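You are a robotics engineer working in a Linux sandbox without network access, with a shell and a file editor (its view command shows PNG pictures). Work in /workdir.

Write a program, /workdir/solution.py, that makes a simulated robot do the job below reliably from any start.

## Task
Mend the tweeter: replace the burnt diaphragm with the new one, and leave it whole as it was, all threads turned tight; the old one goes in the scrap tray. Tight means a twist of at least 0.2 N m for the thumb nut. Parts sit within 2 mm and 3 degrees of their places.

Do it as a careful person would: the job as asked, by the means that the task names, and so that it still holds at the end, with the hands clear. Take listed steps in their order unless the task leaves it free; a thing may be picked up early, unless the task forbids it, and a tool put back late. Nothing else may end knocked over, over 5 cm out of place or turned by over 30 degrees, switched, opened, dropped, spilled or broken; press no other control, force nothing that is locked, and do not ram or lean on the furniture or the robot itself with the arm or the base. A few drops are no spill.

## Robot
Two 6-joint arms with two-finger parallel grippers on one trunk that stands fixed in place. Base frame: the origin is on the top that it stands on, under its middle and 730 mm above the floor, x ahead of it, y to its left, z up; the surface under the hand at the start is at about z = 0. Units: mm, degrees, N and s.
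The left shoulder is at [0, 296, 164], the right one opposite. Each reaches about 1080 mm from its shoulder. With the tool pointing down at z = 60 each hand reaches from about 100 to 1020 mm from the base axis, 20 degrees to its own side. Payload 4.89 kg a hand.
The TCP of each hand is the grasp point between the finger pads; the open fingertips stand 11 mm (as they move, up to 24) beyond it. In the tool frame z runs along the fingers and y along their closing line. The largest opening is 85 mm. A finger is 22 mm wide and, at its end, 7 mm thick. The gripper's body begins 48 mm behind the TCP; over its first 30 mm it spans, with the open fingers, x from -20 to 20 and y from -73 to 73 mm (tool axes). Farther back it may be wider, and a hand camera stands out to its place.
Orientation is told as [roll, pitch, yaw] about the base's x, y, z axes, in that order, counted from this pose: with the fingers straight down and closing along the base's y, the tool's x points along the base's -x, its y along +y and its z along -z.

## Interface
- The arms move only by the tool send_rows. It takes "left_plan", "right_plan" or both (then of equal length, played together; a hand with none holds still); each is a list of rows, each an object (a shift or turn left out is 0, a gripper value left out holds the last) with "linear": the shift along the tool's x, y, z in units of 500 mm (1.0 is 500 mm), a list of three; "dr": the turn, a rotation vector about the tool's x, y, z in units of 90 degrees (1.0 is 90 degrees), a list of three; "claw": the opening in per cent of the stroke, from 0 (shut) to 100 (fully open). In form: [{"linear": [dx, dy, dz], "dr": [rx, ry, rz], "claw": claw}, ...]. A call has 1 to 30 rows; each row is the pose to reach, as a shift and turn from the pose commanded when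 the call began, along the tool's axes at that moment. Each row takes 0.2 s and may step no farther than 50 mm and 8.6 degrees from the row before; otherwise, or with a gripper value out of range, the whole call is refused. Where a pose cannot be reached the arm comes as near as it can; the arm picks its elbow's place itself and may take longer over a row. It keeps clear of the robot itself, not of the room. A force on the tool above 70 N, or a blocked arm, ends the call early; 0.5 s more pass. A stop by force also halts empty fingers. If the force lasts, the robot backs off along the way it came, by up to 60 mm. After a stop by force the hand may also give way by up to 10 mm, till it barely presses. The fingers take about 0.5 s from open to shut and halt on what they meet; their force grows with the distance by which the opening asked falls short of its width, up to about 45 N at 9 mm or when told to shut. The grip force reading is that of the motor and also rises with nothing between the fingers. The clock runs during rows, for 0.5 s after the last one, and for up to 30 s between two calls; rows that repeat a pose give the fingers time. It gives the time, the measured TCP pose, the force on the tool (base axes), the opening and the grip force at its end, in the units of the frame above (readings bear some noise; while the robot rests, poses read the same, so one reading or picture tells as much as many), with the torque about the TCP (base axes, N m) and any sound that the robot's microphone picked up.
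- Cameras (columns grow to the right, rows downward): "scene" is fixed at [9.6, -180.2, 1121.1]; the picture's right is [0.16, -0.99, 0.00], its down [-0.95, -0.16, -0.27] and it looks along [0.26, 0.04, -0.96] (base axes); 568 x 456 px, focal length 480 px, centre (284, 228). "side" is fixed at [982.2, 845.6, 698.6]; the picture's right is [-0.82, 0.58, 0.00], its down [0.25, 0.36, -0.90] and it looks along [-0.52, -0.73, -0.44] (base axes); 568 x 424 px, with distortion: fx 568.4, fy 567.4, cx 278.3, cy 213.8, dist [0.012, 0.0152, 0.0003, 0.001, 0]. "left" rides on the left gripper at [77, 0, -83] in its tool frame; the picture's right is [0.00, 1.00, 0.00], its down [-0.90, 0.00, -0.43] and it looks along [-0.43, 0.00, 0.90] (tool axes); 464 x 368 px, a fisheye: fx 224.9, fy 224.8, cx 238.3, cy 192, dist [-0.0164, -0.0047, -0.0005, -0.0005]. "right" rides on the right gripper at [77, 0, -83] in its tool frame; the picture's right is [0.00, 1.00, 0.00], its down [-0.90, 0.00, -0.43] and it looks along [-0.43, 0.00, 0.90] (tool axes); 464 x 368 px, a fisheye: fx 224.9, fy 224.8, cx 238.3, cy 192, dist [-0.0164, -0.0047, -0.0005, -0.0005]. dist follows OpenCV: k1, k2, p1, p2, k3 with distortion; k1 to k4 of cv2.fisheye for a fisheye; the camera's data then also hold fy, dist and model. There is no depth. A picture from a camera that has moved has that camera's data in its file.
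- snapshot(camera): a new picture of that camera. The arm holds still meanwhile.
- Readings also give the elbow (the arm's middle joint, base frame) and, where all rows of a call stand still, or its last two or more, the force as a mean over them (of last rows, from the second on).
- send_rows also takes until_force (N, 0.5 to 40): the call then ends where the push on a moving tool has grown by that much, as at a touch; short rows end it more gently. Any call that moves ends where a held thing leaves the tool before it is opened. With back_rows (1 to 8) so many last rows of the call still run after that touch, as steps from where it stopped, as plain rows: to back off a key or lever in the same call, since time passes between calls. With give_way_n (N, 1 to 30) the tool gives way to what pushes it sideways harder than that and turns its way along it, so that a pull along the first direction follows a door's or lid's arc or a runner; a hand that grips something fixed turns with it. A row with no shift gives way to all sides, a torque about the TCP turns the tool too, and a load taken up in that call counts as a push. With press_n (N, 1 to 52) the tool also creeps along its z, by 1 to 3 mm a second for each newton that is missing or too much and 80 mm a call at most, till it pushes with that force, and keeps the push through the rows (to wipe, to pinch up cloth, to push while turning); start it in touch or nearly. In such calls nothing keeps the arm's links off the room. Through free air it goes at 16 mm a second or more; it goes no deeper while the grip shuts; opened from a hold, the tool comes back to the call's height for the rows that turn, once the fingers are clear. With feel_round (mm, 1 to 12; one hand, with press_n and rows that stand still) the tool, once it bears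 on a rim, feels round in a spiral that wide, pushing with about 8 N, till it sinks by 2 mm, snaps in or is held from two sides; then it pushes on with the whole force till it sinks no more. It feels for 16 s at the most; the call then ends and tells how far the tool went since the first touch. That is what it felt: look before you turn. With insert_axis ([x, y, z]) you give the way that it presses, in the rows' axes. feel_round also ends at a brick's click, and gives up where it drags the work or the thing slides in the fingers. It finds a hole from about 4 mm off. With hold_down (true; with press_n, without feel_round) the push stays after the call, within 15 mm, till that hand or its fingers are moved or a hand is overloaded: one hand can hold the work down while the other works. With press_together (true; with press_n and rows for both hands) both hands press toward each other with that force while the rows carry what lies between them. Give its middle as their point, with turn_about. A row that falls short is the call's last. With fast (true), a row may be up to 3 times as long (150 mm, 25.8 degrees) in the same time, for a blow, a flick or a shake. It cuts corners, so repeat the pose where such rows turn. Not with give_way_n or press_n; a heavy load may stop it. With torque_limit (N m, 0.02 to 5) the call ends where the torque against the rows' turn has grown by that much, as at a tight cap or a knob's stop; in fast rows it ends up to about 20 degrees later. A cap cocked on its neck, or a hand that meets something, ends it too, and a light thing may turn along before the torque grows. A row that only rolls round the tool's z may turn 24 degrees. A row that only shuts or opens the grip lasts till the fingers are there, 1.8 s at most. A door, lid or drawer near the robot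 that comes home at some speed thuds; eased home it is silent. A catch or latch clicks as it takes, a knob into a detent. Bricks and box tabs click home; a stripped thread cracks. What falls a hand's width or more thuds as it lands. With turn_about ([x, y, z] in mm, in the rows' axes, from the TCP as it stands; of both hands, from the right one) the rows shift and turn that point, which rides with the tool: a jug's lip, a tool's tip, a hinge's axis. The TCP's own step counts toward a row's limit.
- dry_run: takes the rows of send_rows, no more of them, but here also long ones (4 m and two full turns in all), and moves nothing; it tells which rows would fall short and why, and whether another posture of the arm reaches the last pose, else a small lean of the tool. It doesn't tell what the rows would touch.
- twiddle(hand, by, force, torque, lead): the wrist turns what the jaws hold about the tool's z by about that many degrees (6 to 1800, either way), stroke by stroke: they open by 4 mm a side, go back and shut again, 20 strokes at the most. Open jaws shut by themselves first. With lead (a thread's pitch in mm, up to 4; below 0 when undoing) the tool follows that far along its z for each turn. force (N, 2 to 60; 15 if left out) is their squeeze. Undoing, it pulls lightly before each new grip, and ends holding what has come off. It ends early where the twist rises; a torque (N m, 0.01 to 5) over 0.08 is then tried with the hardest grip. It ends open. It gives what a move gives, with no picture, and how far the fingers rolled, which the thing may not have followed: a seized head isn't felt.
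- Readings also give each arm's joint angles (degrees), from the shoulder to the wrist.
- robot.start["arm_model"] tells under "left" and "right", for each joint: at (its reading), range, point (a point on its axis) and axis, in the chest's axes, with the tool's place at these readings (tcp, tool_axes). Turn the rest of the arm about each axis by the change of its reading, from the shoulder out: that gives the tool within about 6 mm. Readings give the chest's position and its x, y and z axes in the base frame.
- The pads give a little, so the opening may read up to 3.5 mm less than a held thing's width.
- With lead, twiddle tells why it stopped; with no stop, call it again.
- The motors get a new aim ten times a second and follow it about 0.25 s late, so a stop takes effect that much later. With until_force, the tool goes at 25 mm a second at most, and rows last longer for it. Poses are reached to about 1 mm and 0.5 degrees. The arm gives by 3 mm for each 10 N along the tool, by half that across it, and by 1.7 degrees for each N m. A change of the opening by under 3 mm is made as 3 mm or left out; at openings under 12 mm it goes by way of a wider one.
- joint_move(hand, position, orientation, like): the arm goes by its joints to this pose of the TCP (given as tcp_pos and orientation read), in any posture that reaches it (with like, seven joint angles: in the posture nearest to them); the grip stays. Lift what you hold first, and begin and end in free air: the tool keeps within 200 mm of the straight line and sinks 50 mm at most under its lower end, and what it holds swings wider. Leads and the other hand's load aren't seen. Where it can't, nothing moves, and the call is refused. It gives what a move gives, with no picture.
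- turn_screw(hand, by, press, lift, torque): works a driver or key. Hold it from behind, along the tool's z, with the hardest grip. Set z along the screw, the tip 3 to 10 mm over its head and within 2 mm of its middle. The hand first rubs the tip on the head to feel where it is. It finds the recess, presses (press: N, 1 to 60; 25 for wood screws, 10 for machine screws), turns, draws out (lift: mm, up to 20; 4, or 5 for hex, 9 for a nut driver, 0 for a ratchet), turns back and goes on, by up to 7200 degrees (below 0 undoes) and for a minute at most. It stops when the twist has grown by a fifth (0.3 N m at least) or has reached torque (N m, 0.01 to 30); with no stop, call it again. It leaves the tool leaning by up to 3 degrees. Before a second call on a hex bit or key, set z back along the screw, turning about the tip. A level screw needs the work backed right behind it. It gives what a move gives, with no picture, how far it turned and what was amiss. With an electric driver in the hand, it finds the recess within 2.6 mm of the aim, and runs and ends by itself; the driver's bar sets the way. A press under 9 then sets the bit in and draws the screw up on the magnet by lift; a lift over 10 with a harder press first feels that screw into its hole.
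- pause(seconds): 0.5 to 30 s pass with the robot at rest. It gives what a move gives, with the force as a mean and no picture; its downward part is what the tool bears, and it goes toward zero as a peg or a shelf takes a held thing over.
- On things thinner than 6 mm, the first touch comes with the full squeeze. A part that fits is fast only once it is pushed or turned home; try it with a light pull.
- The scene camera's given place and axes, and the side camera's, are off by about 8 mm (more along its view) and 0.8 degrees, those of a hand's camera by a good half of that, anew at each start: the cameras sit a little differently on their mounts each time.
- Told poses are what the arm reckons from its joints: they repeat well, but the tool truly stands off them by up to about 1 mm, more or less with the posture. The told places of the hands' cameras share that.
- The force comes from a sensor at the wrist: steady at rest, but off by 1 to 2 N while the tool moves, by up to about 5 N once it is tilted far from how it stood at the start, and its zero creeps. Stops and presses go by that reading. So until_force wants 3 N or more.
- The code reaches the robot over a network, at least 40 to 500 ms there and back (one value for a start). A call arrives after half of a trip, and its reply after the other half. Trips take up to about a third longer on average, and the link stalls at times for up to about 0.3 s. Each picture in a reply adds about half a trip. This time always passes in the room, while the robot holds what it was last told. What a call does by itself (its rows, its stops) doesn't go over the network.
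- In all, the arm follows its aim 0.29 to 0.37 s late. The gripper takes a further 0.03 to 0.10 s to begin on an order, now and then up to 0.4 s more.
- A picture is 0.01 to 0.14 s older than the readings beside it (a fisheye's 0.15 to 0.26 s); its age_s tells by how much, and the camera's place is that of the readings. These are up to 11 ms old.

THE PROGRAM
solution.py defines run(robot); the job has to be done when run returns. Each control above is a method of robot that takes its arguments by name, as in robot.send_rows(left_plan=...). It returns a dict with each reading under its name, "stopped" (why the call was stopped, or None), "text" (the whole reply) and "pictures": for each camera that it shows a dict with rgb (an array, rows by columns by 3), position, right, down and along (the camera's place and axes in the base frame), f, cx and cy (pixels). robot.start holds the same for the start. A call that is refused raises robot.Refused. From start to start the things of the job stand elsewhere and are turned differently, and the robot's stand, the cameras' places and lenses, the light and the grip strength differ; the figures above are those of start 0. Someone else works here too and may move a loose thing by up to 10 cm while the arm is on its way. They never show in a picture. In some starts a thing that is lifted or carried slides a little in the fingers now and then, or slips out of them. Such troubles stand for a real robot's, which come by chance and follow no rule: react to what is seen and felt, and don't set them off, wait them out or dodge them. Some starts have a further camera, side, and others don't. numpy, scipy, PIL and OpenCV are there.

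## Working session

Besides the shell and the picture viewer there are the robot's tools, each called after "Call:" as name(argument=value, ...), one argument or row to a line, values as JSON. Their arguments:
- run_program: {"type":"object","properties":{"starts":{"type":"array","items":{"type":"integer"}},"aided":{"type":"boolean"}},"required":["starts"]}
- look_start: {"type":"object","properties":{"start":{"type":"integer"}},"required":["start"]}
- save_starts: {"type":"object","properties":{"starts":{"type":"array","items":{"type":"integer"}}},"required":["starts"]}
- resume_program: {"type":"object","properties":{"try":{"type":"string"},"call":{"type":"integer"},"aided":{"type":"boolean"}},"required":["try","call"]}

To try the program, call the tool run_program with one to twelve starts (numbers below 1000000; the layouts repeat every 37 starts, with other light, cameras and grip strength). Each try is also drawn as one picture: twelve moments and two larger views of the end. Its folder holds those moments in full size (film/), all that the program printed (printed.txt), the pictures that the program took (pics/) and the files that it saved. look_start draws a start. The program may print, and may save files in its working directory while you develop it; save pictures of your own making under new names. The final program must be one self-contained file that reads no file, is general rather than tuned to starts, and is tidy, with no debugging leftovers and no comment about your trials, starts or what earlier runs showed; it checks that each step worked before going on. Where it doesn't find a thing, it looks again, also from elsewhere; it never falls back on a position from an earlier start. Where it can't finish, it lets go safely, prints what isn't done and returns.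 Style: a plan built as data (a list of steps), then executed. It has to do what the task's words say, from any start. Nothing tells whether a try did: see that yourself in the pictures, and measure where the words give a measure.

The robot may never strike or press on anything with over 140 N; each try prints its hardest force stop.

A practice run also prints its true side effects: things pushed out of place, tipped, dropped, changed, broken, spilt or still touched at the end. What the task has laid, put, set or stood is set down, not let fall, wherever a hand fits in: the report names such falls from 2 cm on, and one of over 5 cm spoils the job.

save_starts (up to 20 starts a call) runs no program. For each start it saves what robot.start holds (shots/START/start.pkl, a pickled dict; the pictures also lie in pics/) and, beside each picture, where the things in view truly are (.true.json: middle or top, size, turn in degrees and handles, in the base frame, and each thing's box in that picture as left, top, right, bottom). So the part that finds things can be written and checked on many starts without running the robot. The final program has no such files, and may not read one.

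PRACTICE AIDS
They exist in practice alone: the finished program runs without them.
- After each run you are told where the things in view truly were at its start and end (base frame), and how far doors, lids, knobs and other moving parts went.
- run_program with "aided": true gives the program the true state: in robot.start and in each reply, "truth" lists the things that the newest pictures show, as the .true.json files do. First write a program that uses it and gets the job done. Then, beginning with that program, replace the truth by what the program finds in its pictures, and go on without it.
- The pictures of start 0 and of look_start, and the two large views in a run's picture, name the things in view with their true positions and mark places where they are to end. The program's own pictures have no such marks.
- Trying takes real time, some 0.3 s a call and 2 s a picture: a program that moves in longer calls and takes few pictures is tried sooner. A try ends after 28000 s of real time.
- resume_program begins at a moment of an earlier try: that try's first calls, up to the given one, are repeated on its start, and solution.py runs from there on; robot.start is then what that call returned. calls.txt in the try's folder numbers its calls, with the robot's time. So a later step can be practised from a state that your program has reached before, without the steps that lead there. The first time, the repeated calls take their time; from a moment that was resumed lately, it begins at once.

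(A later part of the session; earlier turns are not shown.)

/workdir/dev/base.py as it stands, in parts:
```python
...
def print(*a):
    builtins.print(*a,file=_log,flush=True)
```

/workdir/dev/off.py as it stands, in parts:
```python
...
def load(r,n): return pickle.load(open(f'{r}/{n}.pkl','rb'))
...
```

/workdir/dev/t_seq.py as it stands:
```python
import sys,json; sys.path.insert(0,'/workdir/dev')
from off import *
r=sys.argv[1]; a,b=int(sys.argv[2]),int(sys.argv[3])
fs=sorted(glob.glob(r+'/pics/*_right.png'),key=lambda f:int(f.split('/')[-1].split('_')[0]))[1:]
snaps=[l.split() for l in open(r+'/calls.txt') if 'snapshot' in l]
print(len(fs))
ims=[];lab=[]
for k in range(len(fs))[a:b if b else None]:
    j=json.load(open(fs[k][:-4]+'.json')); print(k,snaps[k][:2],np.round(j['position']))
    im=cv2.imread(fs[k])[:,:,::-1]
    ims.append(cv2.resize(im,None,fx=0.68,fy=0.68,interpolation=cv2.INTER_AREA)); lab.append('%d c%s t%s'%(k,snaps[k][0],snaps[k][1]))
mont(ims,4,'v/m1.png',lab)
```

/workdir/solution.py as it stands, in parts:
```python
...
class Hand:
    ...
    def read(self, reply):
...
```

View /workdir/v/r_418033.png

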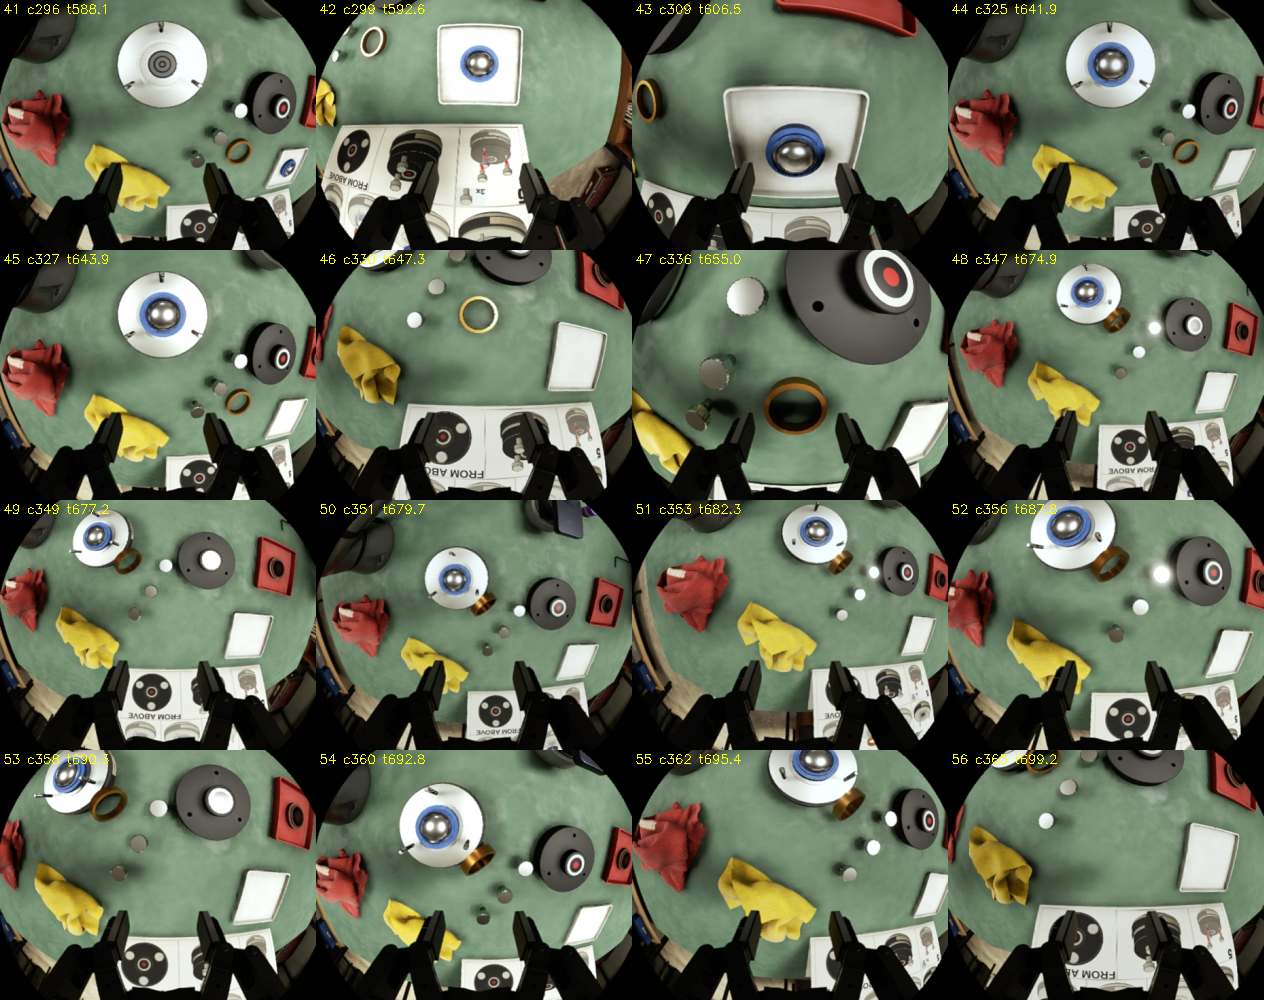

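```bash
cd /workdir && wc -l solution.py && grep -n "def \|^class " solution.py | head -150
```

```text
1354 solution.py
54:class Trouble(Exception):
58:def heading(degrees):
64:def wrap(degrees, period):
69:def distance(a, b):
73:def unit(vector):
77:def floor(obstacles, xy, margin=0.0):
83:def least_height(x):
91:class View:
94:    def __init__(self, picture, mount, gains):
99:    def remount(self, mount):
105:    def pixel(self, xy, z):
113:    def shows(self, xy, z):
117:    def colours(self, xy, z):
123:def grid(middle, reach, step):
129:def spokes(middle, radii):
135:def tint(main, *others):
140:def light(rgb):
144:def dark(rgb):
148:def mat(rgb):
152:def not_mat(rgb):
156:def red(rgb):
160:def blue(rgb):
164:def yellow(rgb):
169:def brown(rgb):
174:def scorched(rgb):
178:def pale(rgb):
182:def brass(rgb):
186:def dull(rgb):
190:def white_balance(view):
196:def bare_bench(view, points):
203:def fit_rims(view, middle, z, radii):
226:class Round:
235:    def match(self, view, points, base):
250:    def find(self, view, around, reach, base):
261:class RedTray:
265:    def find(view, around, reach, base):
285:class Solid:
299:    def size(self):
302:    def lowest(self, middle, axis):
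308:    def draw(self, eye, rays, middles, axes, blur):
314:        def aside(length):
317:        def nearest(bottom, top):
333:    def match(self, view, middles, axes, scatter, side):
356:    def fit(self, views, guess, obstacles):
376:    def guesses(self, views, around, obstacles):
391:class Lie(NamedTuple):
399:def either_way_up(solid):
414:def threefold(views, middle, marks, near=60.0):
432:def fourfold(view, middle, z):
439:def fit_mount(views, sightings, middle, z):
442:    def errors(guess):
457:def pose(xy, z, yaw, lean=0.0):
462:def line(start, goal, step):
469:def tool_axes(of):
473:def hand_points(shut, wide):
486:class Hand:
489:    def __init__(self, robot, side):
498:    def read(self, reply):
499:        def told(name):
511:    def z(self):
515:    def yaw(self):
518:    def place_of(self, point):
522:    def point_at(self, place):
526:    def altered(self, z, yaw=None):
530:    def rows(self, path):
536:    def send(self, rows, goal, **options):
544:    def follow(self, path, **options):
553:    def route(self, goal, step=40):
561:    def go(self, path):
566:    def move(self, goal, step=40):
569:    def rise(self, z, step=40):
573:    def travel(self, goal):
579:    def feel(self, z, step, force):
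583:    def settle(self, goal, point=(0, 0, 0), within=0.3):
598:    def roll(self, yaw, z, **options):
605:    def ease(self):
610:    def grip(self, width):
613:    def rest(self):
616:    def reachable(self, path):
624:    def free_yaws(self, xy, z):
641:class Thing:
651:class Tray(Thing):
655:    def discs(self):
661:    def contains(self, part):
666:class Part(Thing):
708:class Job:
711:    def __init__(self, robot):
740:    def snapshot(self):
744:    def above(self, xy, z):
749:    def look_at(self, xy, z=TRAVEL_HEIGHT):
753:    def candidates(self, thing):
759:    def locate(self, thing):
773:    def confirm(self, part, view, within):
781:    def locate_tweeter(self):
797:    def locate_scrap_tray(self):
802:    def locate_spares(self):
807:    def seat_of(self, part):
812:    def obstacles(self, part):
823:    def views_round(self, xy, z):
828:    def search(self, part):
835:        def best_lie(views, guesses):
853:    def free_spot(self, part):
871:    def clear_spot(self, part):
888:    def holds(self, part):
892:    def check_held(self):
896:    def squeeze(self, part):
901:    def loosen_grip(self, part):
904:    def first_free(self, part, goals):
914:    def reach_for(self, part, yaw):
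928:    def close_on(self, part, underside, axis=UP):
935:    def grasp(self, part, yaw):
939:    def carried_height(self):
943:    def carry(self, xy, yaw, lean=0.0):
962:    def release(self, part, base):
969:    def set_down(self, xy, base):
975:        def hovering(gap, yaw):
999:    def between_studs(self):
1006:    def take(self, part):
1024:    def park(self, part):
1029:    def grips(self, part, lie):
1051:    def pick_up(self, part, lie, goal):
1065:    def make_way(self, part):
1073:    def retrieve(self, part):
1094:    def insert(self, yaw, depth):
1127:    def on_thread(self):
1136:    def unscrew(self, nut):
1155:    def screw_on(self, nut):
1178:    def twist_tight(self, nut, last):
1196:    def swing_left_arm_aside(self):
1208:    def survey(self):
1221:    def calibrate(self):
1242:    def remove(self, part):
1246:    def scrap(self, part):
1256:    def refit(self, part):
1267:    def check_tight(self, nut):
1274:    def withdraw(self):
1280:    def let_go(self):
1292:    def give_up(self):
1300:    def tidy_up(self):
1333:def attempt(job, action, *parts):
1342:def run(robot):
```

View /workdir/v/r_786251.png

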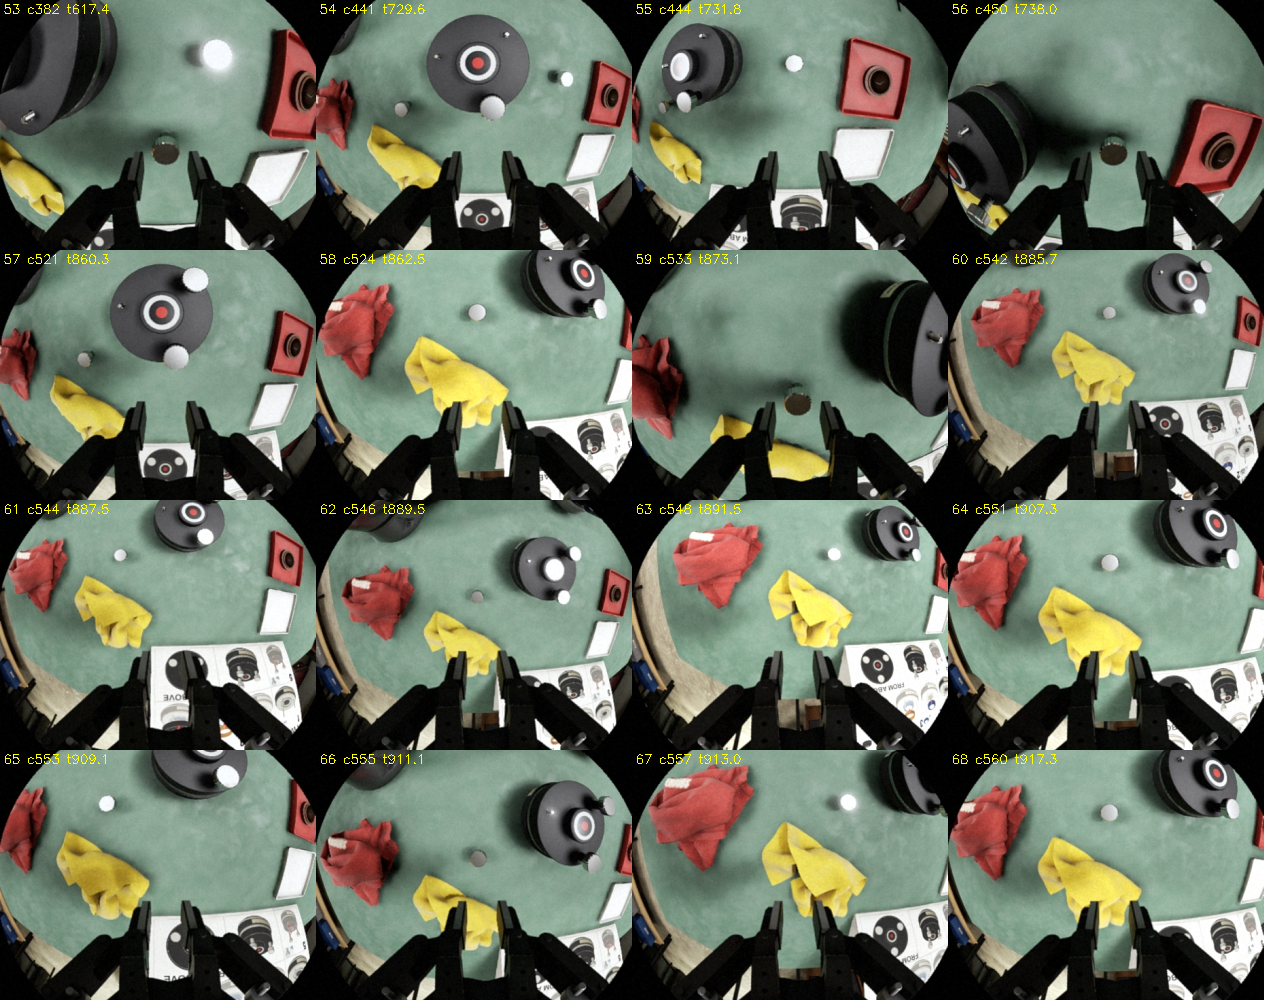

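```bash
cd /workdir && sed -n 885,1030p solution.py && sed -n 1238,1354p solution.py
```

```text
    # Handling parts

    def holds(self, part):
        """Whether a part still keeps the fingers apart, even if it has slid in them."""
        return self.hand.width > part.width - SQUEEZE + 2

    def check_held(self):
        if not self.holds(self.held):
            raise Trouble(f"the {self.held.name} slipped out of the fingers")

    def squeeze(self, part):
        self.hand.grip(part.width - SQUEEZE)
        if abs(self.hand.width - part.width) > 3.5:
            raise Trouble(f"the fingers don't have the {part.name}")

    def loosen_grip(self, part):
        self.hand.grip(part.width + (9 if part in self.nuts else 12))

    def first_free(self, part, goals):
        """The first pose that the arm reaches with the hand clear of all but the part, or None."""
        obstacles, body = self.obstacles(part), hand_points(part.width, part.width + OPENING)
        for goal in goals:
            points = goal[:3] + body @ tool_axes(goal).T
            ground = np.maximum(floor(obstacles, points[:, :2], margin=2.5), least_height(points[:, 0]))
            if (points[:, 2] > ground + 1).all() and all(self.hand.reachable([goal + np.r_[120 * UP, 0, 0, 0], goal])):
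                return goal
        return None

    def reach_for(self, part, yaw):
        """Put the open fingers round an upright part."""
        hand = self.hand
        hand.grip(part.width + OPENING)
        hand.travel(pose(part.xy, TRAVEL_HEIGHT, yaw))
        over = pose(part.xy, part.base + part.tall + FINGERTIP + 6, yaw)
        hand.move(over)
        hand.settle(over, within=0.5)
        if not (part.fitted and part in self.nuts):  # which don't stand out against the cover
            if part.look.find(self.snapshot(), part.xy, 3, part.base) is None:
                raise Trouble(f"the {part.name} has moved")
        if hand.feel(part.base + part.hold, 3, 5):
            raise Trouble(f"a finger met something at the {part.name}")

    def close_on(self, part, underside, axis=UP):
        """Grip a part, and note how it sits in the hand."""
        self.squeeze(part)
        self.held = part
        self.underside, self.upward = self.hand.point_at(underside), tool_axes(self.hand.now).T @ axis
        self.underside[1] = self.upward[1] = 0  # the fingers centre and align it

    def grasp(self, part, yaw):
        self.reach_for(part, yaw)
        self.close_on(part, np.r_[part.xy, part.base])

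    def carried_height(self):
        """How high the held part's underside is."""
        return self.hand.place_of(self.underside)[2]

    def carry(self, xy, yaw, lean=0.0):
        """Take the held part to a place, no higher than it takes to pass over what is on the way."""
        part, hand = self.held, self.hand
        part.fitted = False
        path = np.r_[[hand.aim], hand.route(pose(xy, hand.aim[2], yaw, lean), 15)]
        places = path[:, :2]
        top = max([STUD_TOP] + [other.seat + other.tall for other in self.parts.values() if other.fitted])
        beneath = floor(self.obstacles(part), places, part.radius + 25).clip(TRAY_RIM, top)
        beneath[distance(places, self.tweeter.xy) < STUD_CIRCLE + BODY_RADIUS] = top
        if part.astray:  # it may swing, and the hand may lean
            beneath[:] = top + part.radius
        heights = beneath + 8 + np.linalg.norm(self.underside)
        heights[0] = max(heights[0], hand.aim[2])
        path[:, 2] = (heights - distance(places[:, None], places)).max(1)
        hand.rise(min(hand.aim[2] + 18, path[0, 2]), step=4)
        hand.rise(path[0, 2], step=15)
        hand.go(path[1:])
        self.check_held()

    def release(self, part, base):
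        self.hand.ease()
        part.xy, part.base = self.hand.place_of(self.underside)[:2], base
        self.loosen_grip(part)
        self.held = None
        self.hand.rise(self.hand.z + 25, step=8)

    def set_down(self, xy, base):
        """Put the held part down, as nearly upright as the hand can lean."""
        part, hand = self.held, self.hand
        skew = np.degrees(np.arctan2(self.upward[0], -self.upward[2]))
        lean = np.clip(skew, *LEANS) if part.astray else 0

        def hovering(gap, yaw):
            axes = tool_axes(pose(xy, 0, yaw, lean))
            middle = axes @ (self.underside + self.upward * part.tall / 2)
            return pose(xy - middle[:2], base + gap - part.shapes[0].lowest(middle, axes @ self.upward), yaw, lean)

        gaps = (5, 10, 15)  # the fingertips may come down with the part, or a little before it
        goal = self.first_free(part, (hovering(gap, yaw) for gap, yaw in product(gaps, YAWS)))
        if goal is None:
            self.free &= distance(self.bench, xy) > part.radius
            raise Trouble(f"the hand has no room to put the {part.name} down")
        goal[2] -= gaps[0]
        self.carry(goal[:2], goal[5], lean)
        hand.move(hand.altered(min(hand.aim[2], goal[2] + 45)), step=15)
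        if not hand.feel(goal[2] + 8, 5, 4):
            hand.feel(goal[2] - 15, 1.2, 3)
        self.check_held()
        if hand.z > goal[2] + 15 and not part.astray:
            self.free &= distance(self.bench, xy) > part.radius
            raise Trouble(f"something is in the way of the {part.name}")
        self.release(part, base)
        part.astray = abs(skew - lean) > 10
        if not part.astray:
            self.confirm(part, self.look_at(part.xy), 10)

    def between_studs(self):
        """A yaw at which the fingers pass between the studs."""
        for yaw in sorted(wrap(self.studs, 60) + np.array([-60, 0, 60]), key=abs):
            if all(self.hand.reachable([pose(self.tweeter.xy, z, yaw) for z in (TRAVEL_HEIGHT, 70)])):
                return yaw
        raise Trouble("the hand can't reach into the tweeter")

    def take(self, part):
        """Get a part into the hand, on the tweeter or where it was left."""
        if not part.fitted:
            view = self.look_at(part.xy)
            self.confirm(part, view, 10)
            goal = self.first_free(part, (pose(part.xy, part.base + part.hold + 3, yaw) for yaw in YAWS))
            if goal is None:
                part.astray = True
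                raise Trouble(f"the hand has no room at the {part.name}")
            self.grasp(part, goal[5])
            if part is self.cover:
                self.holes = threefold([view], part.xy, [HOLE_MARKS] * 3) - self.hand.yaw
        elif part in self.nuts:
            self.unscrew(part)
        else:
            self.locate_tweeter()
            self.grasp(part, self.between_studs())

    def park(self, part):
        spot = self.clear_spot(part)
        self.take(part)
        self.set_down(spot, 0)

    def grips(self, part, lie):
        """Poses with the fingers across a part as it lies, the handiest for standing it up first."""
        self.studs = threefold(views, self.tweeter.xy, [NUT_MARKS] * 3)
        eye = self.locate_tweeter().eye
        self.beside = self.hand.now[:2] - eye[:2]

    def remove(self, part):
        if part.fitted:
            self.park(part)

    def scrap(self, part):
        tray = self.scrap_tray
        self.locate_scrap_tray()
        if not tray.contains(part):
            self.take(part)
            self.set_down(tray.xy, TRAY_FLOOR)
            self.locate_scrap_tray()
        if not tray.contains(part):
            raise Trouble(f"the {part.name} isn't in the tray")

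    def refit(self, part):
        self.locate_tweeter()
        yaw = self.between_studs()
        self.take(part)
        if part in self.nuts:
            return self.screw_on(part)
        self.insert(wrap(self.studs - self.holes, 120) if part is self.cover else yaw, part.seat)
        self.release(part, part.seat)
        part.fitted = True
        self.confirm(part, self.locate_tweeter(), 2)

    def check_tight(self, nut):
        self.locate_tweeter()
        self.hand.travel(pose(nut.xy, TRAVEL_HEIGHT, 0))
        last, first = self.hand.free_yaws(nut.xy, nut.seat + nut.hold)
        self.reach_for(nut, np.clip(30, min(last + 60, first), first))
        self.twist_tight(nut, last)

    def withdraw(self):
        self.hand.rise(SURVEY_HEIGHT)
        self.hand.grip(STROKE)

    # After trouble

    def let_go(self):
        """Put down what is held, and get the hand clear."""
        part, hand = self.held, self.hand
        if part is not None and self.holds(part):
            self.set_down(self.free_spot(part), 0)
        elif part is not None:
            part.xy, part.fitted, part.astray = hand.now[:2], False, True
            self.held = None
        if hand.z < TRAVEL_HEIGHT - 25:
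            hand.grip(hand.width + 10)
        hand.rise(TRAVEL_HEIGHT, step=15)

    def give_up(self):
        """Let go for good: on a free spot or, failing that, on what lies beneath the hand."""
        if attempt(self, Job.let_go) and self.held is not None:
            self.hand.feel(0, 2, 3)
            self.hand.ease()
            self.held = None
            self.let_go()

    def tidy_up(self):
        """Empty the hand, and stand every strayed part upright on the bench."""
        self.let_go()
        for part in self.parts.values():
            for _ in range(ATTEMPTS):
                if part.astray:
                    self.retrieve(part)
            if part.astray:
                raise Trouble(f"the {part.name} won't stand up")


NUT_NAMES = ["nut 1", "nut 2", "nut 3"]

# Each step: what it is, the method that does it, and the part that it is done to.
PLAN = [
    ("swing the left arm aside", Job.swing_left_arm_aside, None),
    ("survey the bench", Job.survey, None),
    ("calibrate the camera", Job.calibrate, None),
    ("find the new diaphragm", Job.locate_spares, None),
    ("find the scrap tray", Job.locate_scrap_tray, None),
    *[(f"take off {name}", Job.remove, name) for name in NUT_NAMES],
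    ("take off the cover", Job.remove, "cover"),
    ("take out the ring", Job.remove, "ring"),
    ("put the burnt diaphragm in the scrap tray", Job.scrap, "burnt diaphragm"),
    ("fit the new diaphragm", Job.refit, "new diaphragm"),
    ("put the ring back", Job.refit, "ring"),
    ("put the cover back", Job.refit, "cover"),
    *[(f"screw on {name}", Job.refit, name) for name in NUT_NAMES],
    *[(f"check that {name} is tight", Job.check_tight, name) for name in NUT_NAMES],
    ("take the hand away", Job.withdraw, None),
]


def attempt(job, action, *parts):
    """Do one action; returns what went wrong, or None."""
    try:
        action(job, *parts)
    except (Trouble, job.robot.Refused) as trouble:
        return trouble
    return None


def run(robot):
    job = Job(robot)
    for index, (_, action, name) in enumerate(PLAN):
        parts = [job.parts[name]] if name else []
        for _ in range(ATTEMPTS):
            trouble = attempt(job, Job.tidy_up) or attempt(job, action, *parts)
            if trouble is None:
                break
        else:
            attempt(job, Job.give_up)
            print(f"Stopped: {trouble}.")
            print("Not done: " + "; ".join(title for title, _, _ in PLAN[index:]) + ".")
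            return
```

```bash
cd /workdir && sed -n 530,566p solution.py && sed -n 770,780p solution.py && python3 - <<'E'
import glob,json,numpy as np
for r in sorted(glob.glob('runs/043_start*')):
    fs=sorted(glob.glob(r+'/pics/*_right.json'),key=lambda f:int(f.split('/')[-1].split('_')[0]))[1:]
    z=[json.load(open(f))['position'][2] for f in fs]
    calls=open(r+'/calls.txt').read().strip().split('\n')
    print(r, 'pics',len(fs),'pre-grip looks',sum(v<215 for v in z),'calls',len(calls),calls[-1], 'same program', open(r+'/solution.py').read()==open('solution.py').read())
r='runs/043_start379145'
for n in (462,470,474):
    j=json.load(open(f'{r}/pics/{n}_right.json')); print(n,{k:(np.round(v,1).tolist() if k=='position' else v) for k,v in j.items() if k in('position','age_s')})
E
```

```text
    def rows(self, path):
        axes = tool_axes(self.aim)
        return [{"linear": (axes.T @ (goal - self.aim)[:3] / 500).tolist(),
                 "dr": (Rotation.from_matrix(axes.T @ tool_axes(goal)).as_rotvec(degrees=True) / 90).tolist()}
                for goal in path]

    def send(self, rows, goal, **options):
        """Play rows that end at a goal; returns why they were stopped, if they were."""
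        reply = self.robot.send_rows(**{f"{self.side}_plan": rows}, **options)
        self.read(reply)
        cut_short = bool(reply["stopped"]) & (abs(goal - self.aim) > 0.01)
        self.aim = np.where(cut_short | (abs(goal - self.now) > 4), self.now, goal)
        return reply["stopped"]

    def follow(self, path, **options):
        """Go through poses and come to rest; returns why it stopped, if it did."""
        for first in range(0, len(path), 25):
            stretch = path[first:first + 25]
            stopped = self.send(self.rows([*stretch, stretch[-1]]), stretch[-1], **options)
            if stopped:
                return stopped
        return None

    def route(self, goal, step=40):
        """A way through free air. A leaning hand swings wide as it turns, so close to the robot it turns upright."""
        straight = line(self.aim, goal, step)
        if max(abs(self.aim[4]), abs(goal[4])) < 5 or all(self.reachable(straight[::len(straight) // 30 + 1])):
            return straight
        stops = [self.aim, *(pose(end[:2], end[2], end[5]) for end in (self.aim, goal)), goal]
        return np.concatenate([line(start, end, step) for start, end in zip(stops, stops[1:])])

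    def go(self, path):
        stopped = self.follow(path)
        if stopped or distance(self.now, path[-1]) > 8:
            raise Trouble(f"the hand didn't get to its place ({stopped or 'it is out of reach'})")

    def move(self, goal, step=40):
                guess = found
        raise Trouble(f"the {thing.name} can't be found")

    def confirm(self, part, view, within):
        """Measure a part that should stand where it was left."""
        found = part.look.find(view, part.xy, within + 5, part.base)
        if found is None or distance(found, part.xy) > within:
            part.fitted, part.astray = False, True
            raise Trouble(f"the {part.name} isn't where it should be")
        part.xy = found

runs/043_start161855 pics 65 pre-grip looks 9 calls 623 623 1172.8 s send_rows same program True
runs/043_start379145 pics 81 pre-grip looks 11 calls 836 836 1534.0 s send_rows same program True
runs/043_start388066 pics 75 pre-grip looks 10 calls 709 709 1132.8 s send_rows same program True
runs/043_start418033 pics 78 pre-grip looks 10 calls 714 714 1359.4 s send_rows same program True
runs/043_start53893 pics 63 pre-grip looks 9 calls 657 657 1269.7 s send_rows same program True
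runs/043_start616450 pics 63 pre-grip looks 9 calls 698 698 1150.6 s send_rows same program True
runs/043_start784667 pics 63 pre-grip looks 9 calls 662 662 1386.3 s send_rows same program True
runs/043_start786251 pics 75 pre-grip looks 10 calls 702 702 1127.3 s send_rows same program True
runs/043_start891013 pics 67 pre-grip looks 10 calls 760 760 1119.1 s send_rows same program True
runs/043_start891444 pics 63 pre-grip looks 9 calls 700 700 1134.4 s send_rows same program True
runs/043_start911447 pics 65 pre-grip looks 9 calls 651 651 1111.9 s send_rows same program True
runs/043_start93195 pics 65 pre-grip looks 9 calls 648 648 1126.9 s send_rows same program TrueTraceback (most recent call last):
  File "<stdin>", line 9, in <module>
FileNotFoundError: [Errno 2] No such file or directory: 'runs/043_start379145/pics/462_right.json'
```

```bash
cd /workdir && python3 dev/t_seq.py runs/043_start891013 0 0 | awk '{printf "%s | ", $0} NR%3==0{print ""}'; echo; echo 379145; python3 dev/t_seq.py runs/043_start379145 0 0 | sed -n 54,82p | awk '{printf "%s | ", $0} NR%3==0{print ""}'
```

```text
67 | 0 ['5', '10.7'] [269.  -1. 412.] | 1 ['7', '12.3'] [200. -60. 412.] | 
2 ['9', '14.6'] [290.  60. 412.] | 3 ['11', '17.2'] [157.  -8. 252.] | 4 ['13', '18.4'] [158.  -8. 252.] | 
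5 ['16', '20.1'] [158.  -8. 333.] | 6 ['19', '21.8'] [131.  62. 263.] | 7 ['22', '23.7'] [158. -58. 262.] | 
8 ['25', '25.2'] [159.  -8. 232.] | 9 ['28', '27.1'] [ 92.  30. 233.] | 10 ['31', '30.2'] [184.  64. 232.] | 
11 ['34', '35.3'] [109. -67. 232.] | 12 ['37', '38.2'] [196. -75. 233.] | 13 ['40', '40.9'] [119. -75. 332.] | 
14 ['42', '43.8'] [159. -12. 252.] | 15 ['44', '46.4'] [400. 160. 252.] | 16 ['46', '48.4'] [208. 216. 253.] | 
17 ['49', '50.3'] [112. 136. 253.] | 18 ['51', '52.1'] [160.  -8. 253.] | 19 ['133', '184.9'] [112. 138. 252.] | 
20 ['136', '187.4'] [  92. -135.  252.] | 21 ['138', '189.2'] [160.  -8. 252.] | 22 ['195', '298.0'] [  92. -136.  253.] | 
23 ['198', '300.1'] [ 273. -100.  253.] | 24 ['200', '301.9'] [159.  -8. 253.] | 25 ['252', '400.9'] [ 273. -101.  252.] | 
26 ['255', '402.7'] [ 192. -148.  252.] | 27 ['257', '404.5'] [159.  -8. 252.] | 28 ['263', '409.6'] [ 82. -10. 209.] | 
29 ['277', '431.2'] [ 194. -148.  252.] | 30 ['280', '433.7'] [260.  97. 253.] | 31 ['282', '435.5'] [160.  -8. 252.] | 
32 ['288', '440.7'] [ 82. -11. 187.] | 33 ['302', '462.6'] [261.  95. 253.] | 34 ['304', '464.4'] [209. 213. 253.] | 
35 ['306', '466.6'] [159.  -9. 252.] | 36 ['315', '475.3'] [ 82. -10. 183.] | 37 ['329', '497.6'] [210. 213. 253.] | 
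38 ['331', '498.8'] [209. 213. 253.] | 39 ['333', '501.0'] [159.  -8. 252.] | 40 ['336', '503.8'] [402. 156. 253.] | 
41 ['343', '510.2'] [325. 152. 140.] | 42 ['357', '535.4'] [160.  -9. 253.] | 43 ['359', '536.7'] [159.  -9. 253.] | 
44 ['362', '538.7'] [261.  96. 252.] | 45 ['368', '543.9'] [183.  91. 127.] | 46 ['382', '567.1'] [159.  -8. 253.] | 
47 ['384', '568.4'] [160.  -7. 253.] | 48 ['387', '570.4'] [ 193. -147.  252.] | 49 ['394', '577.0'] [ 116. -153.  162.] | 
50 ['410', '604.9'] [159.  -8. 253.] | 51 ['412', '606.2'] [159.  -8. 253.] | 52 ['415', '608.1'] [113. 137. 253.] | 
53 ['423', '615.9'] [ 35. 133. 147.] | 54 ['511', '754.5'] [158.  -8. 253.] | 55 ['514', '756.5'] [  93. -136.  252.] | 
56 ['520', '761.8'] [  15. -141.  147.] | 57 ['544', '797.9'] [  92. -136.  252.] | 58 ['546', '799.7'] [157.  -8. 253.] | 
59 ['549', '801.6'] [  92. -136.  252.] | 60 ['555', '806.7'] [  15. -140.  147.] | 61 ['630', '931.7'] [159.  -8. 253.] | 
62 ['633', '933.6'] [ 273. -102.  252.] | 63 ['641', '941.8'] [ 196. -105.  146.] | 64 ['704', '1052.6'] [158.  -8. 252.] | 
65 ['726', '1078.8'] [158.  -9. 252.] | 66 ['745', '1100.6'] [158.  -8. 253.] | 
379145
52 ['370', '693.8'] [ 450. -119.  252.] | 53 ['378', '704.5'] [ 373. -117.  146.] | 54 ['459', '865.8'] [344. -19. 253.] | 
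55 ['462', '868.7'] [209.  37. 253.] | 56 ['470', '879.1'] [133.  40. 147.] | 57 ['474', '886.3'] [345. -19. 253.] | 
58 ['477', '889.2'] [209.  37. 253.] | 59 ['481', '893.2'] [209.  38. 333.] | 60 ['483', '895.5'] [229. 118. 333.] | 
61 ['485', '898.0'] [139.  38. 332.] | 62 ['487', '900.6'] [229. -42. 333.] | 63 ['490', '917.4'] [122.  16. 253.] | 
64 ['492', '919.8'] [143.  97. 253.] | 65 ['494', '922.3'] [143. -63. 253.] | 66 ['497', '926.7'] [200.  37. 253.] | 
67 ['524', '970.5'] [200.  38. 253.] | 68 ['526', '973.0'] [345. -18. 252.] | 69 ['529', '976.0'] [200.  38. 253.] | 
70 ['535', '983.8'] [124.  40. 147.] | 71 ['606', '1129.8'] [344. -19. 253.] | 72 ['609', '1132.7'] [ 312. -158.  252.] | 
73 ['617', '1143.8'] [ 237. -156.  146.] | 74 ['712', '1308.4'] [ 308. -158.  253.] | 75 ['714', '1311.0'] [345. -19. 252.] | 
76 ['717', '1313.9'] [ 308. -158.  253.] | 77 ['725', '1324.3'] [ 232. -156.  147.] | 78 ['783', '1453.9'] [345. -20. 253.] | 
79 ['802', '1481.0'] [345. -20. 253.] | 80 ['821', '1509.1'] [346. -20. 253.] | 
```

```bash
cd /workdir && python3 dev/t_seq.py runs/043_start891013 55 67 >/dev/null && cp v/m1.png v/r_891013.png; sed -n 519,546p runs/043_start891013/calls.txt | tr '\n' ';'; echo; sed -n 1094,1194p solution.py
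```

```text
519 761.6 s send_rows;520 761.8 s snapshot;521 764.1 s send_rows;522 765.8 s send_rows;523 767.6 s send_rows;524 769.5 s send_rows;525 771.8 s send_rows;526 771.9 s dry_run;527 772.9 s send_rows;528 774.8 s send_rows;529 776.1 s send_rows;530 777.3 s send_rows;531 779.5 s send_rows;532 780.7 s send_rows;533 780.8 s dry_run;534 782.7 s send_rows;535 783.8 s send_rows;536 786.0 s send_rows;537 787.7 s send_rows;538 790.1 s send_rows;539 792.2 s send_rows;540 793.3 s send_rows;541 795.1 s send_rows;542 796.5 s send_rows;543 797.8 s send_rows;544 797.9 s snapshot;545 799.6 s send_rows;546 799.7 s snapshot;
    def insert(self, yaw, depth):
        """Lower the held part till it has sunk to the given height, feeling round for the way in."""
        part, hand, hold = self.held, self.hand, self.underside[2]
        xy = self.seat_of(part) + self.lead
        self.carry(xy, yaw)
        hover = part.entry + 8 + hold
        if hand.feel(hover + 3, 5, 4):
            self.check_held()
            raise Trouble(f"the {part.name} met something on its way in")
        offsets = grid(0, 3, 0.1)
        chance = 1 / (1 + distance(offsets, 0) ** 2) ** 2  # that the way in lies at each offset
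        for _ in range(POKES):
            likeliest = offsets.reshape(-1, 2)[gaussian_filter(chance, 3).argmax()]
            hand.settle(pose(xy + likeliest, hover, yaw), self.underside)
            hand.feel(depth - 3 + hold, 1, 3)
            if not (part.entry + depth) / 2 < self.carried_height() < part.entry + 1.8:  # it may go further
                hand.feel(depth - 3 + hold, 0.7, 3)
            self.check_held()
            felt = hand.place_of(self.underside)[:2] - xy
            if abs(self.carried_height() - depth) < 1.4:
                self.lead = self.lead + felt / 3
                return
            if not depth < self.carried_height() < part.entry + 1.8:
                break
            chance *= 1 - 0.9 * np.exp(-(distance(offsets, felt) / 0.6) ** 4)
            if self.carried_height() < part.entry - 0.55:  # it has met the lip of the way in
                chance *= 1 + 2 * np.exp(-(distance(offsets, felt) / 1.4) ** 4)
            hover = part.entry + 3 + hold
            hand.rise(hover, step=3)
        raise Trouble(f"the {part.name} doesn't go in")

    # Turning nuts

    def on_thread(self):
        """Whether the gripped nut resists a light pull."""
        hand = self.hand
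        z = hand.aim[2]
        pulled = hand.feel(z + 5, 0.7, 4)
        if pulled:
            hand.move(hand.altered(z))
        return pulled

    def unscrew(self, nut):
        hand = self.hand
        self.locate_tweeter()
        hand.travel(pose(nut.xy, TRAVEL_HEIGHT, 0))
        first, last = hand.free_yaws(nut.xy, nut.seat + nut.hold)
        self.reach_for(nut, first)
        start, turns = hand.aim[2], 0.0
        while turns < THREAD_TURNS + 4:
            self.squeeze(nut)
            turns += (last - first) / 360
            z = start + THREAD_PITCH * min(turns, THREAD_TURNS + 0.5)
            hand.roll(last, z)
            if turns > THREAD_TURNS and not self.on_thread():
                self.held, self.underside, self.upward = nut, nut.hold * UP, -UP
                return
            self.loosen_grip(nut)
            hand.roll(first, z)
        raise Trouble(f"{nut.name} doesn't come off")

    def screw_on(self, nut):
        hand = self.hand
        self.carry(self.seat_of(nut), 0)
        last, first = hand.free_yaws(self.seat_of(nut), nut.seat + nut.hold)
        self.insert(np.clip(0, min(last + 60, first), first), nut.seat + THREAD_TURNS * THREAD_PITCH)
        self.held, nut.fitted, nut.base, nut.xy = None, True, nut.seat, self.seat_of(nut)
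        start, turns = hand.aim[2], 0.0
        while turns < THREAD_TURNS + 3:
            begun = hand.yaw
            z = start - THREAD_PITCH * min(turns + (begun - last) / 360, THREAD_TURNS)
            snug = hand.roll(last, z, torque_limit=SNUG_TWIST)
            turns += (begun - hand.yaw) / 360
            self.loosen_grip(nut)
            if snug:
                hand.aim[5] = hand.yaw  # the wrist springs back after a stop
                break
            hand.roll(first, z)
            self.squeeze(nut)
        if abs(turns - THREAD_TURNS) > 1.5:
            raise Trouble(f"{nut.name} didn't run down its thread")
        hand.roll(first, hand.aim[2])
        self.twist_tight(nut, last)

    def twist_tight(self, nut, last):
        """With the open fingers round a nut, turn it in small steps till it resists enough."""
        hand = self.hand
        hand.rest()
        slack, most = hand.twist, 0.0
        self.squeeze(nut)
        for _ in range(30):
            hand.roll(hand.aim[5] - 2, hand.aim[2])
            most = max(most, hand.twist - slack)
            if most > AIMED_TWIST or hand.yaw < last + 2:
                break
        self.loosen_grip(nut)
        hand.rise(TRAVEL_HEIGHT, step=15)
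        if most < TIGHT_TWIST:
            raise Trouble(f"{nut.name} isn't tight")

    # The steps
```

View /workdir/v/r_891013.png

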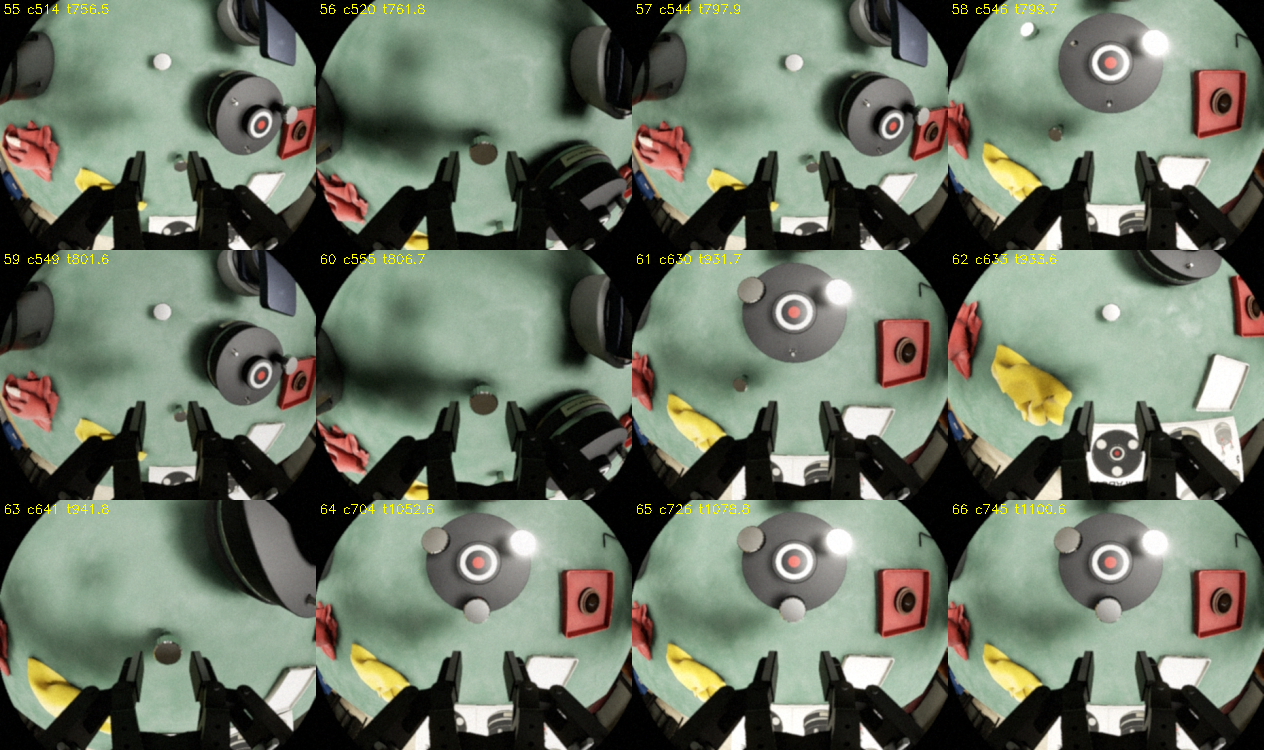

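```bash
cd /workdir && python3 dev/t_seq.py runs/043_start379145 69 81 >/dev/null && cp v/m1.png v/r_379145b.png; sed -n 617,713p runs/043_start379145/calls.txt | awk '{print $2,$4}' | tr '\n' ';'; echo; grep -n "^POKES\|^ATTEMPTS\|^TIGHT_TWIST\|^AIMED_TWIST" solution.py; md5sum solution.py
```

```text
1143.8 snapshot;1146.7 send_rows;1148.1 send_rows;1150.3 send_rows;1152.7 send_rows;1155.3 send_rows;1155.7 dry_run;1157.1 send_rows;1159.3 send_rows;1160.9 send_rows;1162.6 send_rows;1165.8 send_rows;1167.4 send_rows;1169.0 send_rows;1170.7 send_rows;1172.5 send_rows;1173.9 send_rows;1175.5 send_rows;1177.2 send_rows;1179.1 send_rows;1180.5 send_rows;1182.1 send_rows;1184.4 send_rows;1186.1 send_rows;1187.7 send_rows;1189.3 send_rows;1191.5 send_rows;1193.1 send_rows;1194.7 send_rows;1196.3 send_rows;1197.7 send_rows;1199.4 send_rows;1201.0 send_rows;1202.6 send_rows;1204.2 send_rows;1205.9 send_rows;1207.7 send_rows;1209.1 send_rows;1210.8 send_rows;1212.4 send_rows;1214.0 send_rows;1216.2 send_rows;1217.8 send_rows;1219.4 send_rows;1221.5 send_rows;1223.1 send_rows;1224.8 send_rows;1226.4 send_rows;1228.0 send_rows;1229.6 send_rows;1231.2 send_rows;1232.9 send_rows;1234.9 send_rows;1236.5 send_rows;1238.1 send_rows;1239.7 send_rows;1241.8 send_rows;1243.5 send_rows;1245.1 send_rows;1246.7 send_rows;1248.3 send_rows;1250.4 send_rows;1252.0 send_rows;1253.6 send_rows;1255.2 send_rows;1257.2 send_rows;1258.9 send_rows;1260.5 send_rows;1262.2 send_rows;1264.2 send_rows;1265.8 send_rows;1267.5 send_rows;1269.5 send_rows;1271.1 send_rows;1272.7 send_rows;1274.3 send_rows;1276.0 send_rows;1277.6 send_rows;1279.2 send_rows;1281.2 send_rows;1282.8 send_rows;1284.4 send_rows;1286.0 send_rows;1287.5 send_rows;1287.9 dry_run;1290.1 send_rows;1291.5 send_rows;1294.1 send_rows;1296.2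 send_rows;1299.0 send_rows;1301.2 send_rows;1302.6 send_rows;1304.6 send_rows;1306.4 send_rows;1308.1 send_rows;1308.4 snapshot;1310.6 send_rows;
50:ATTEMPTS = 8  # at a step
51:POKES = 30  # to find the way into a seat
83c3d6bee2e40e0b6d46ebd83d967f3d  solution.py
```

View /workdir/v/r_379145b.png

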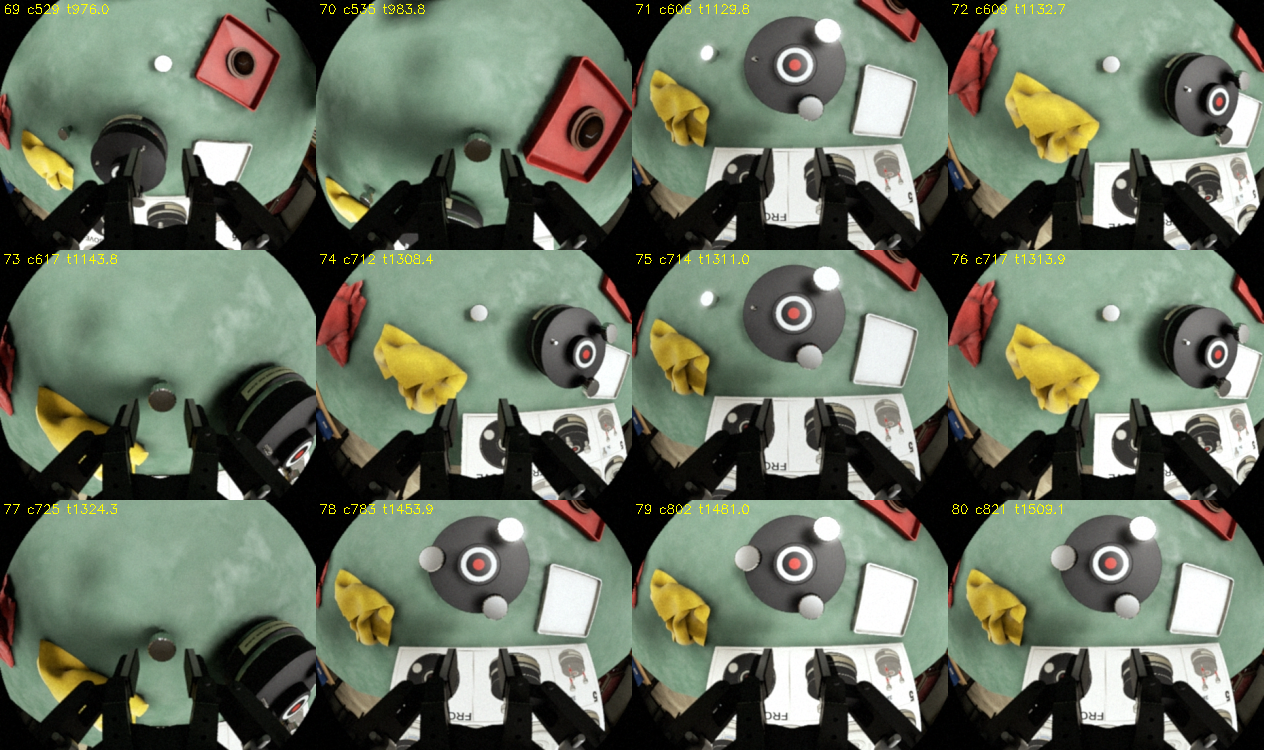

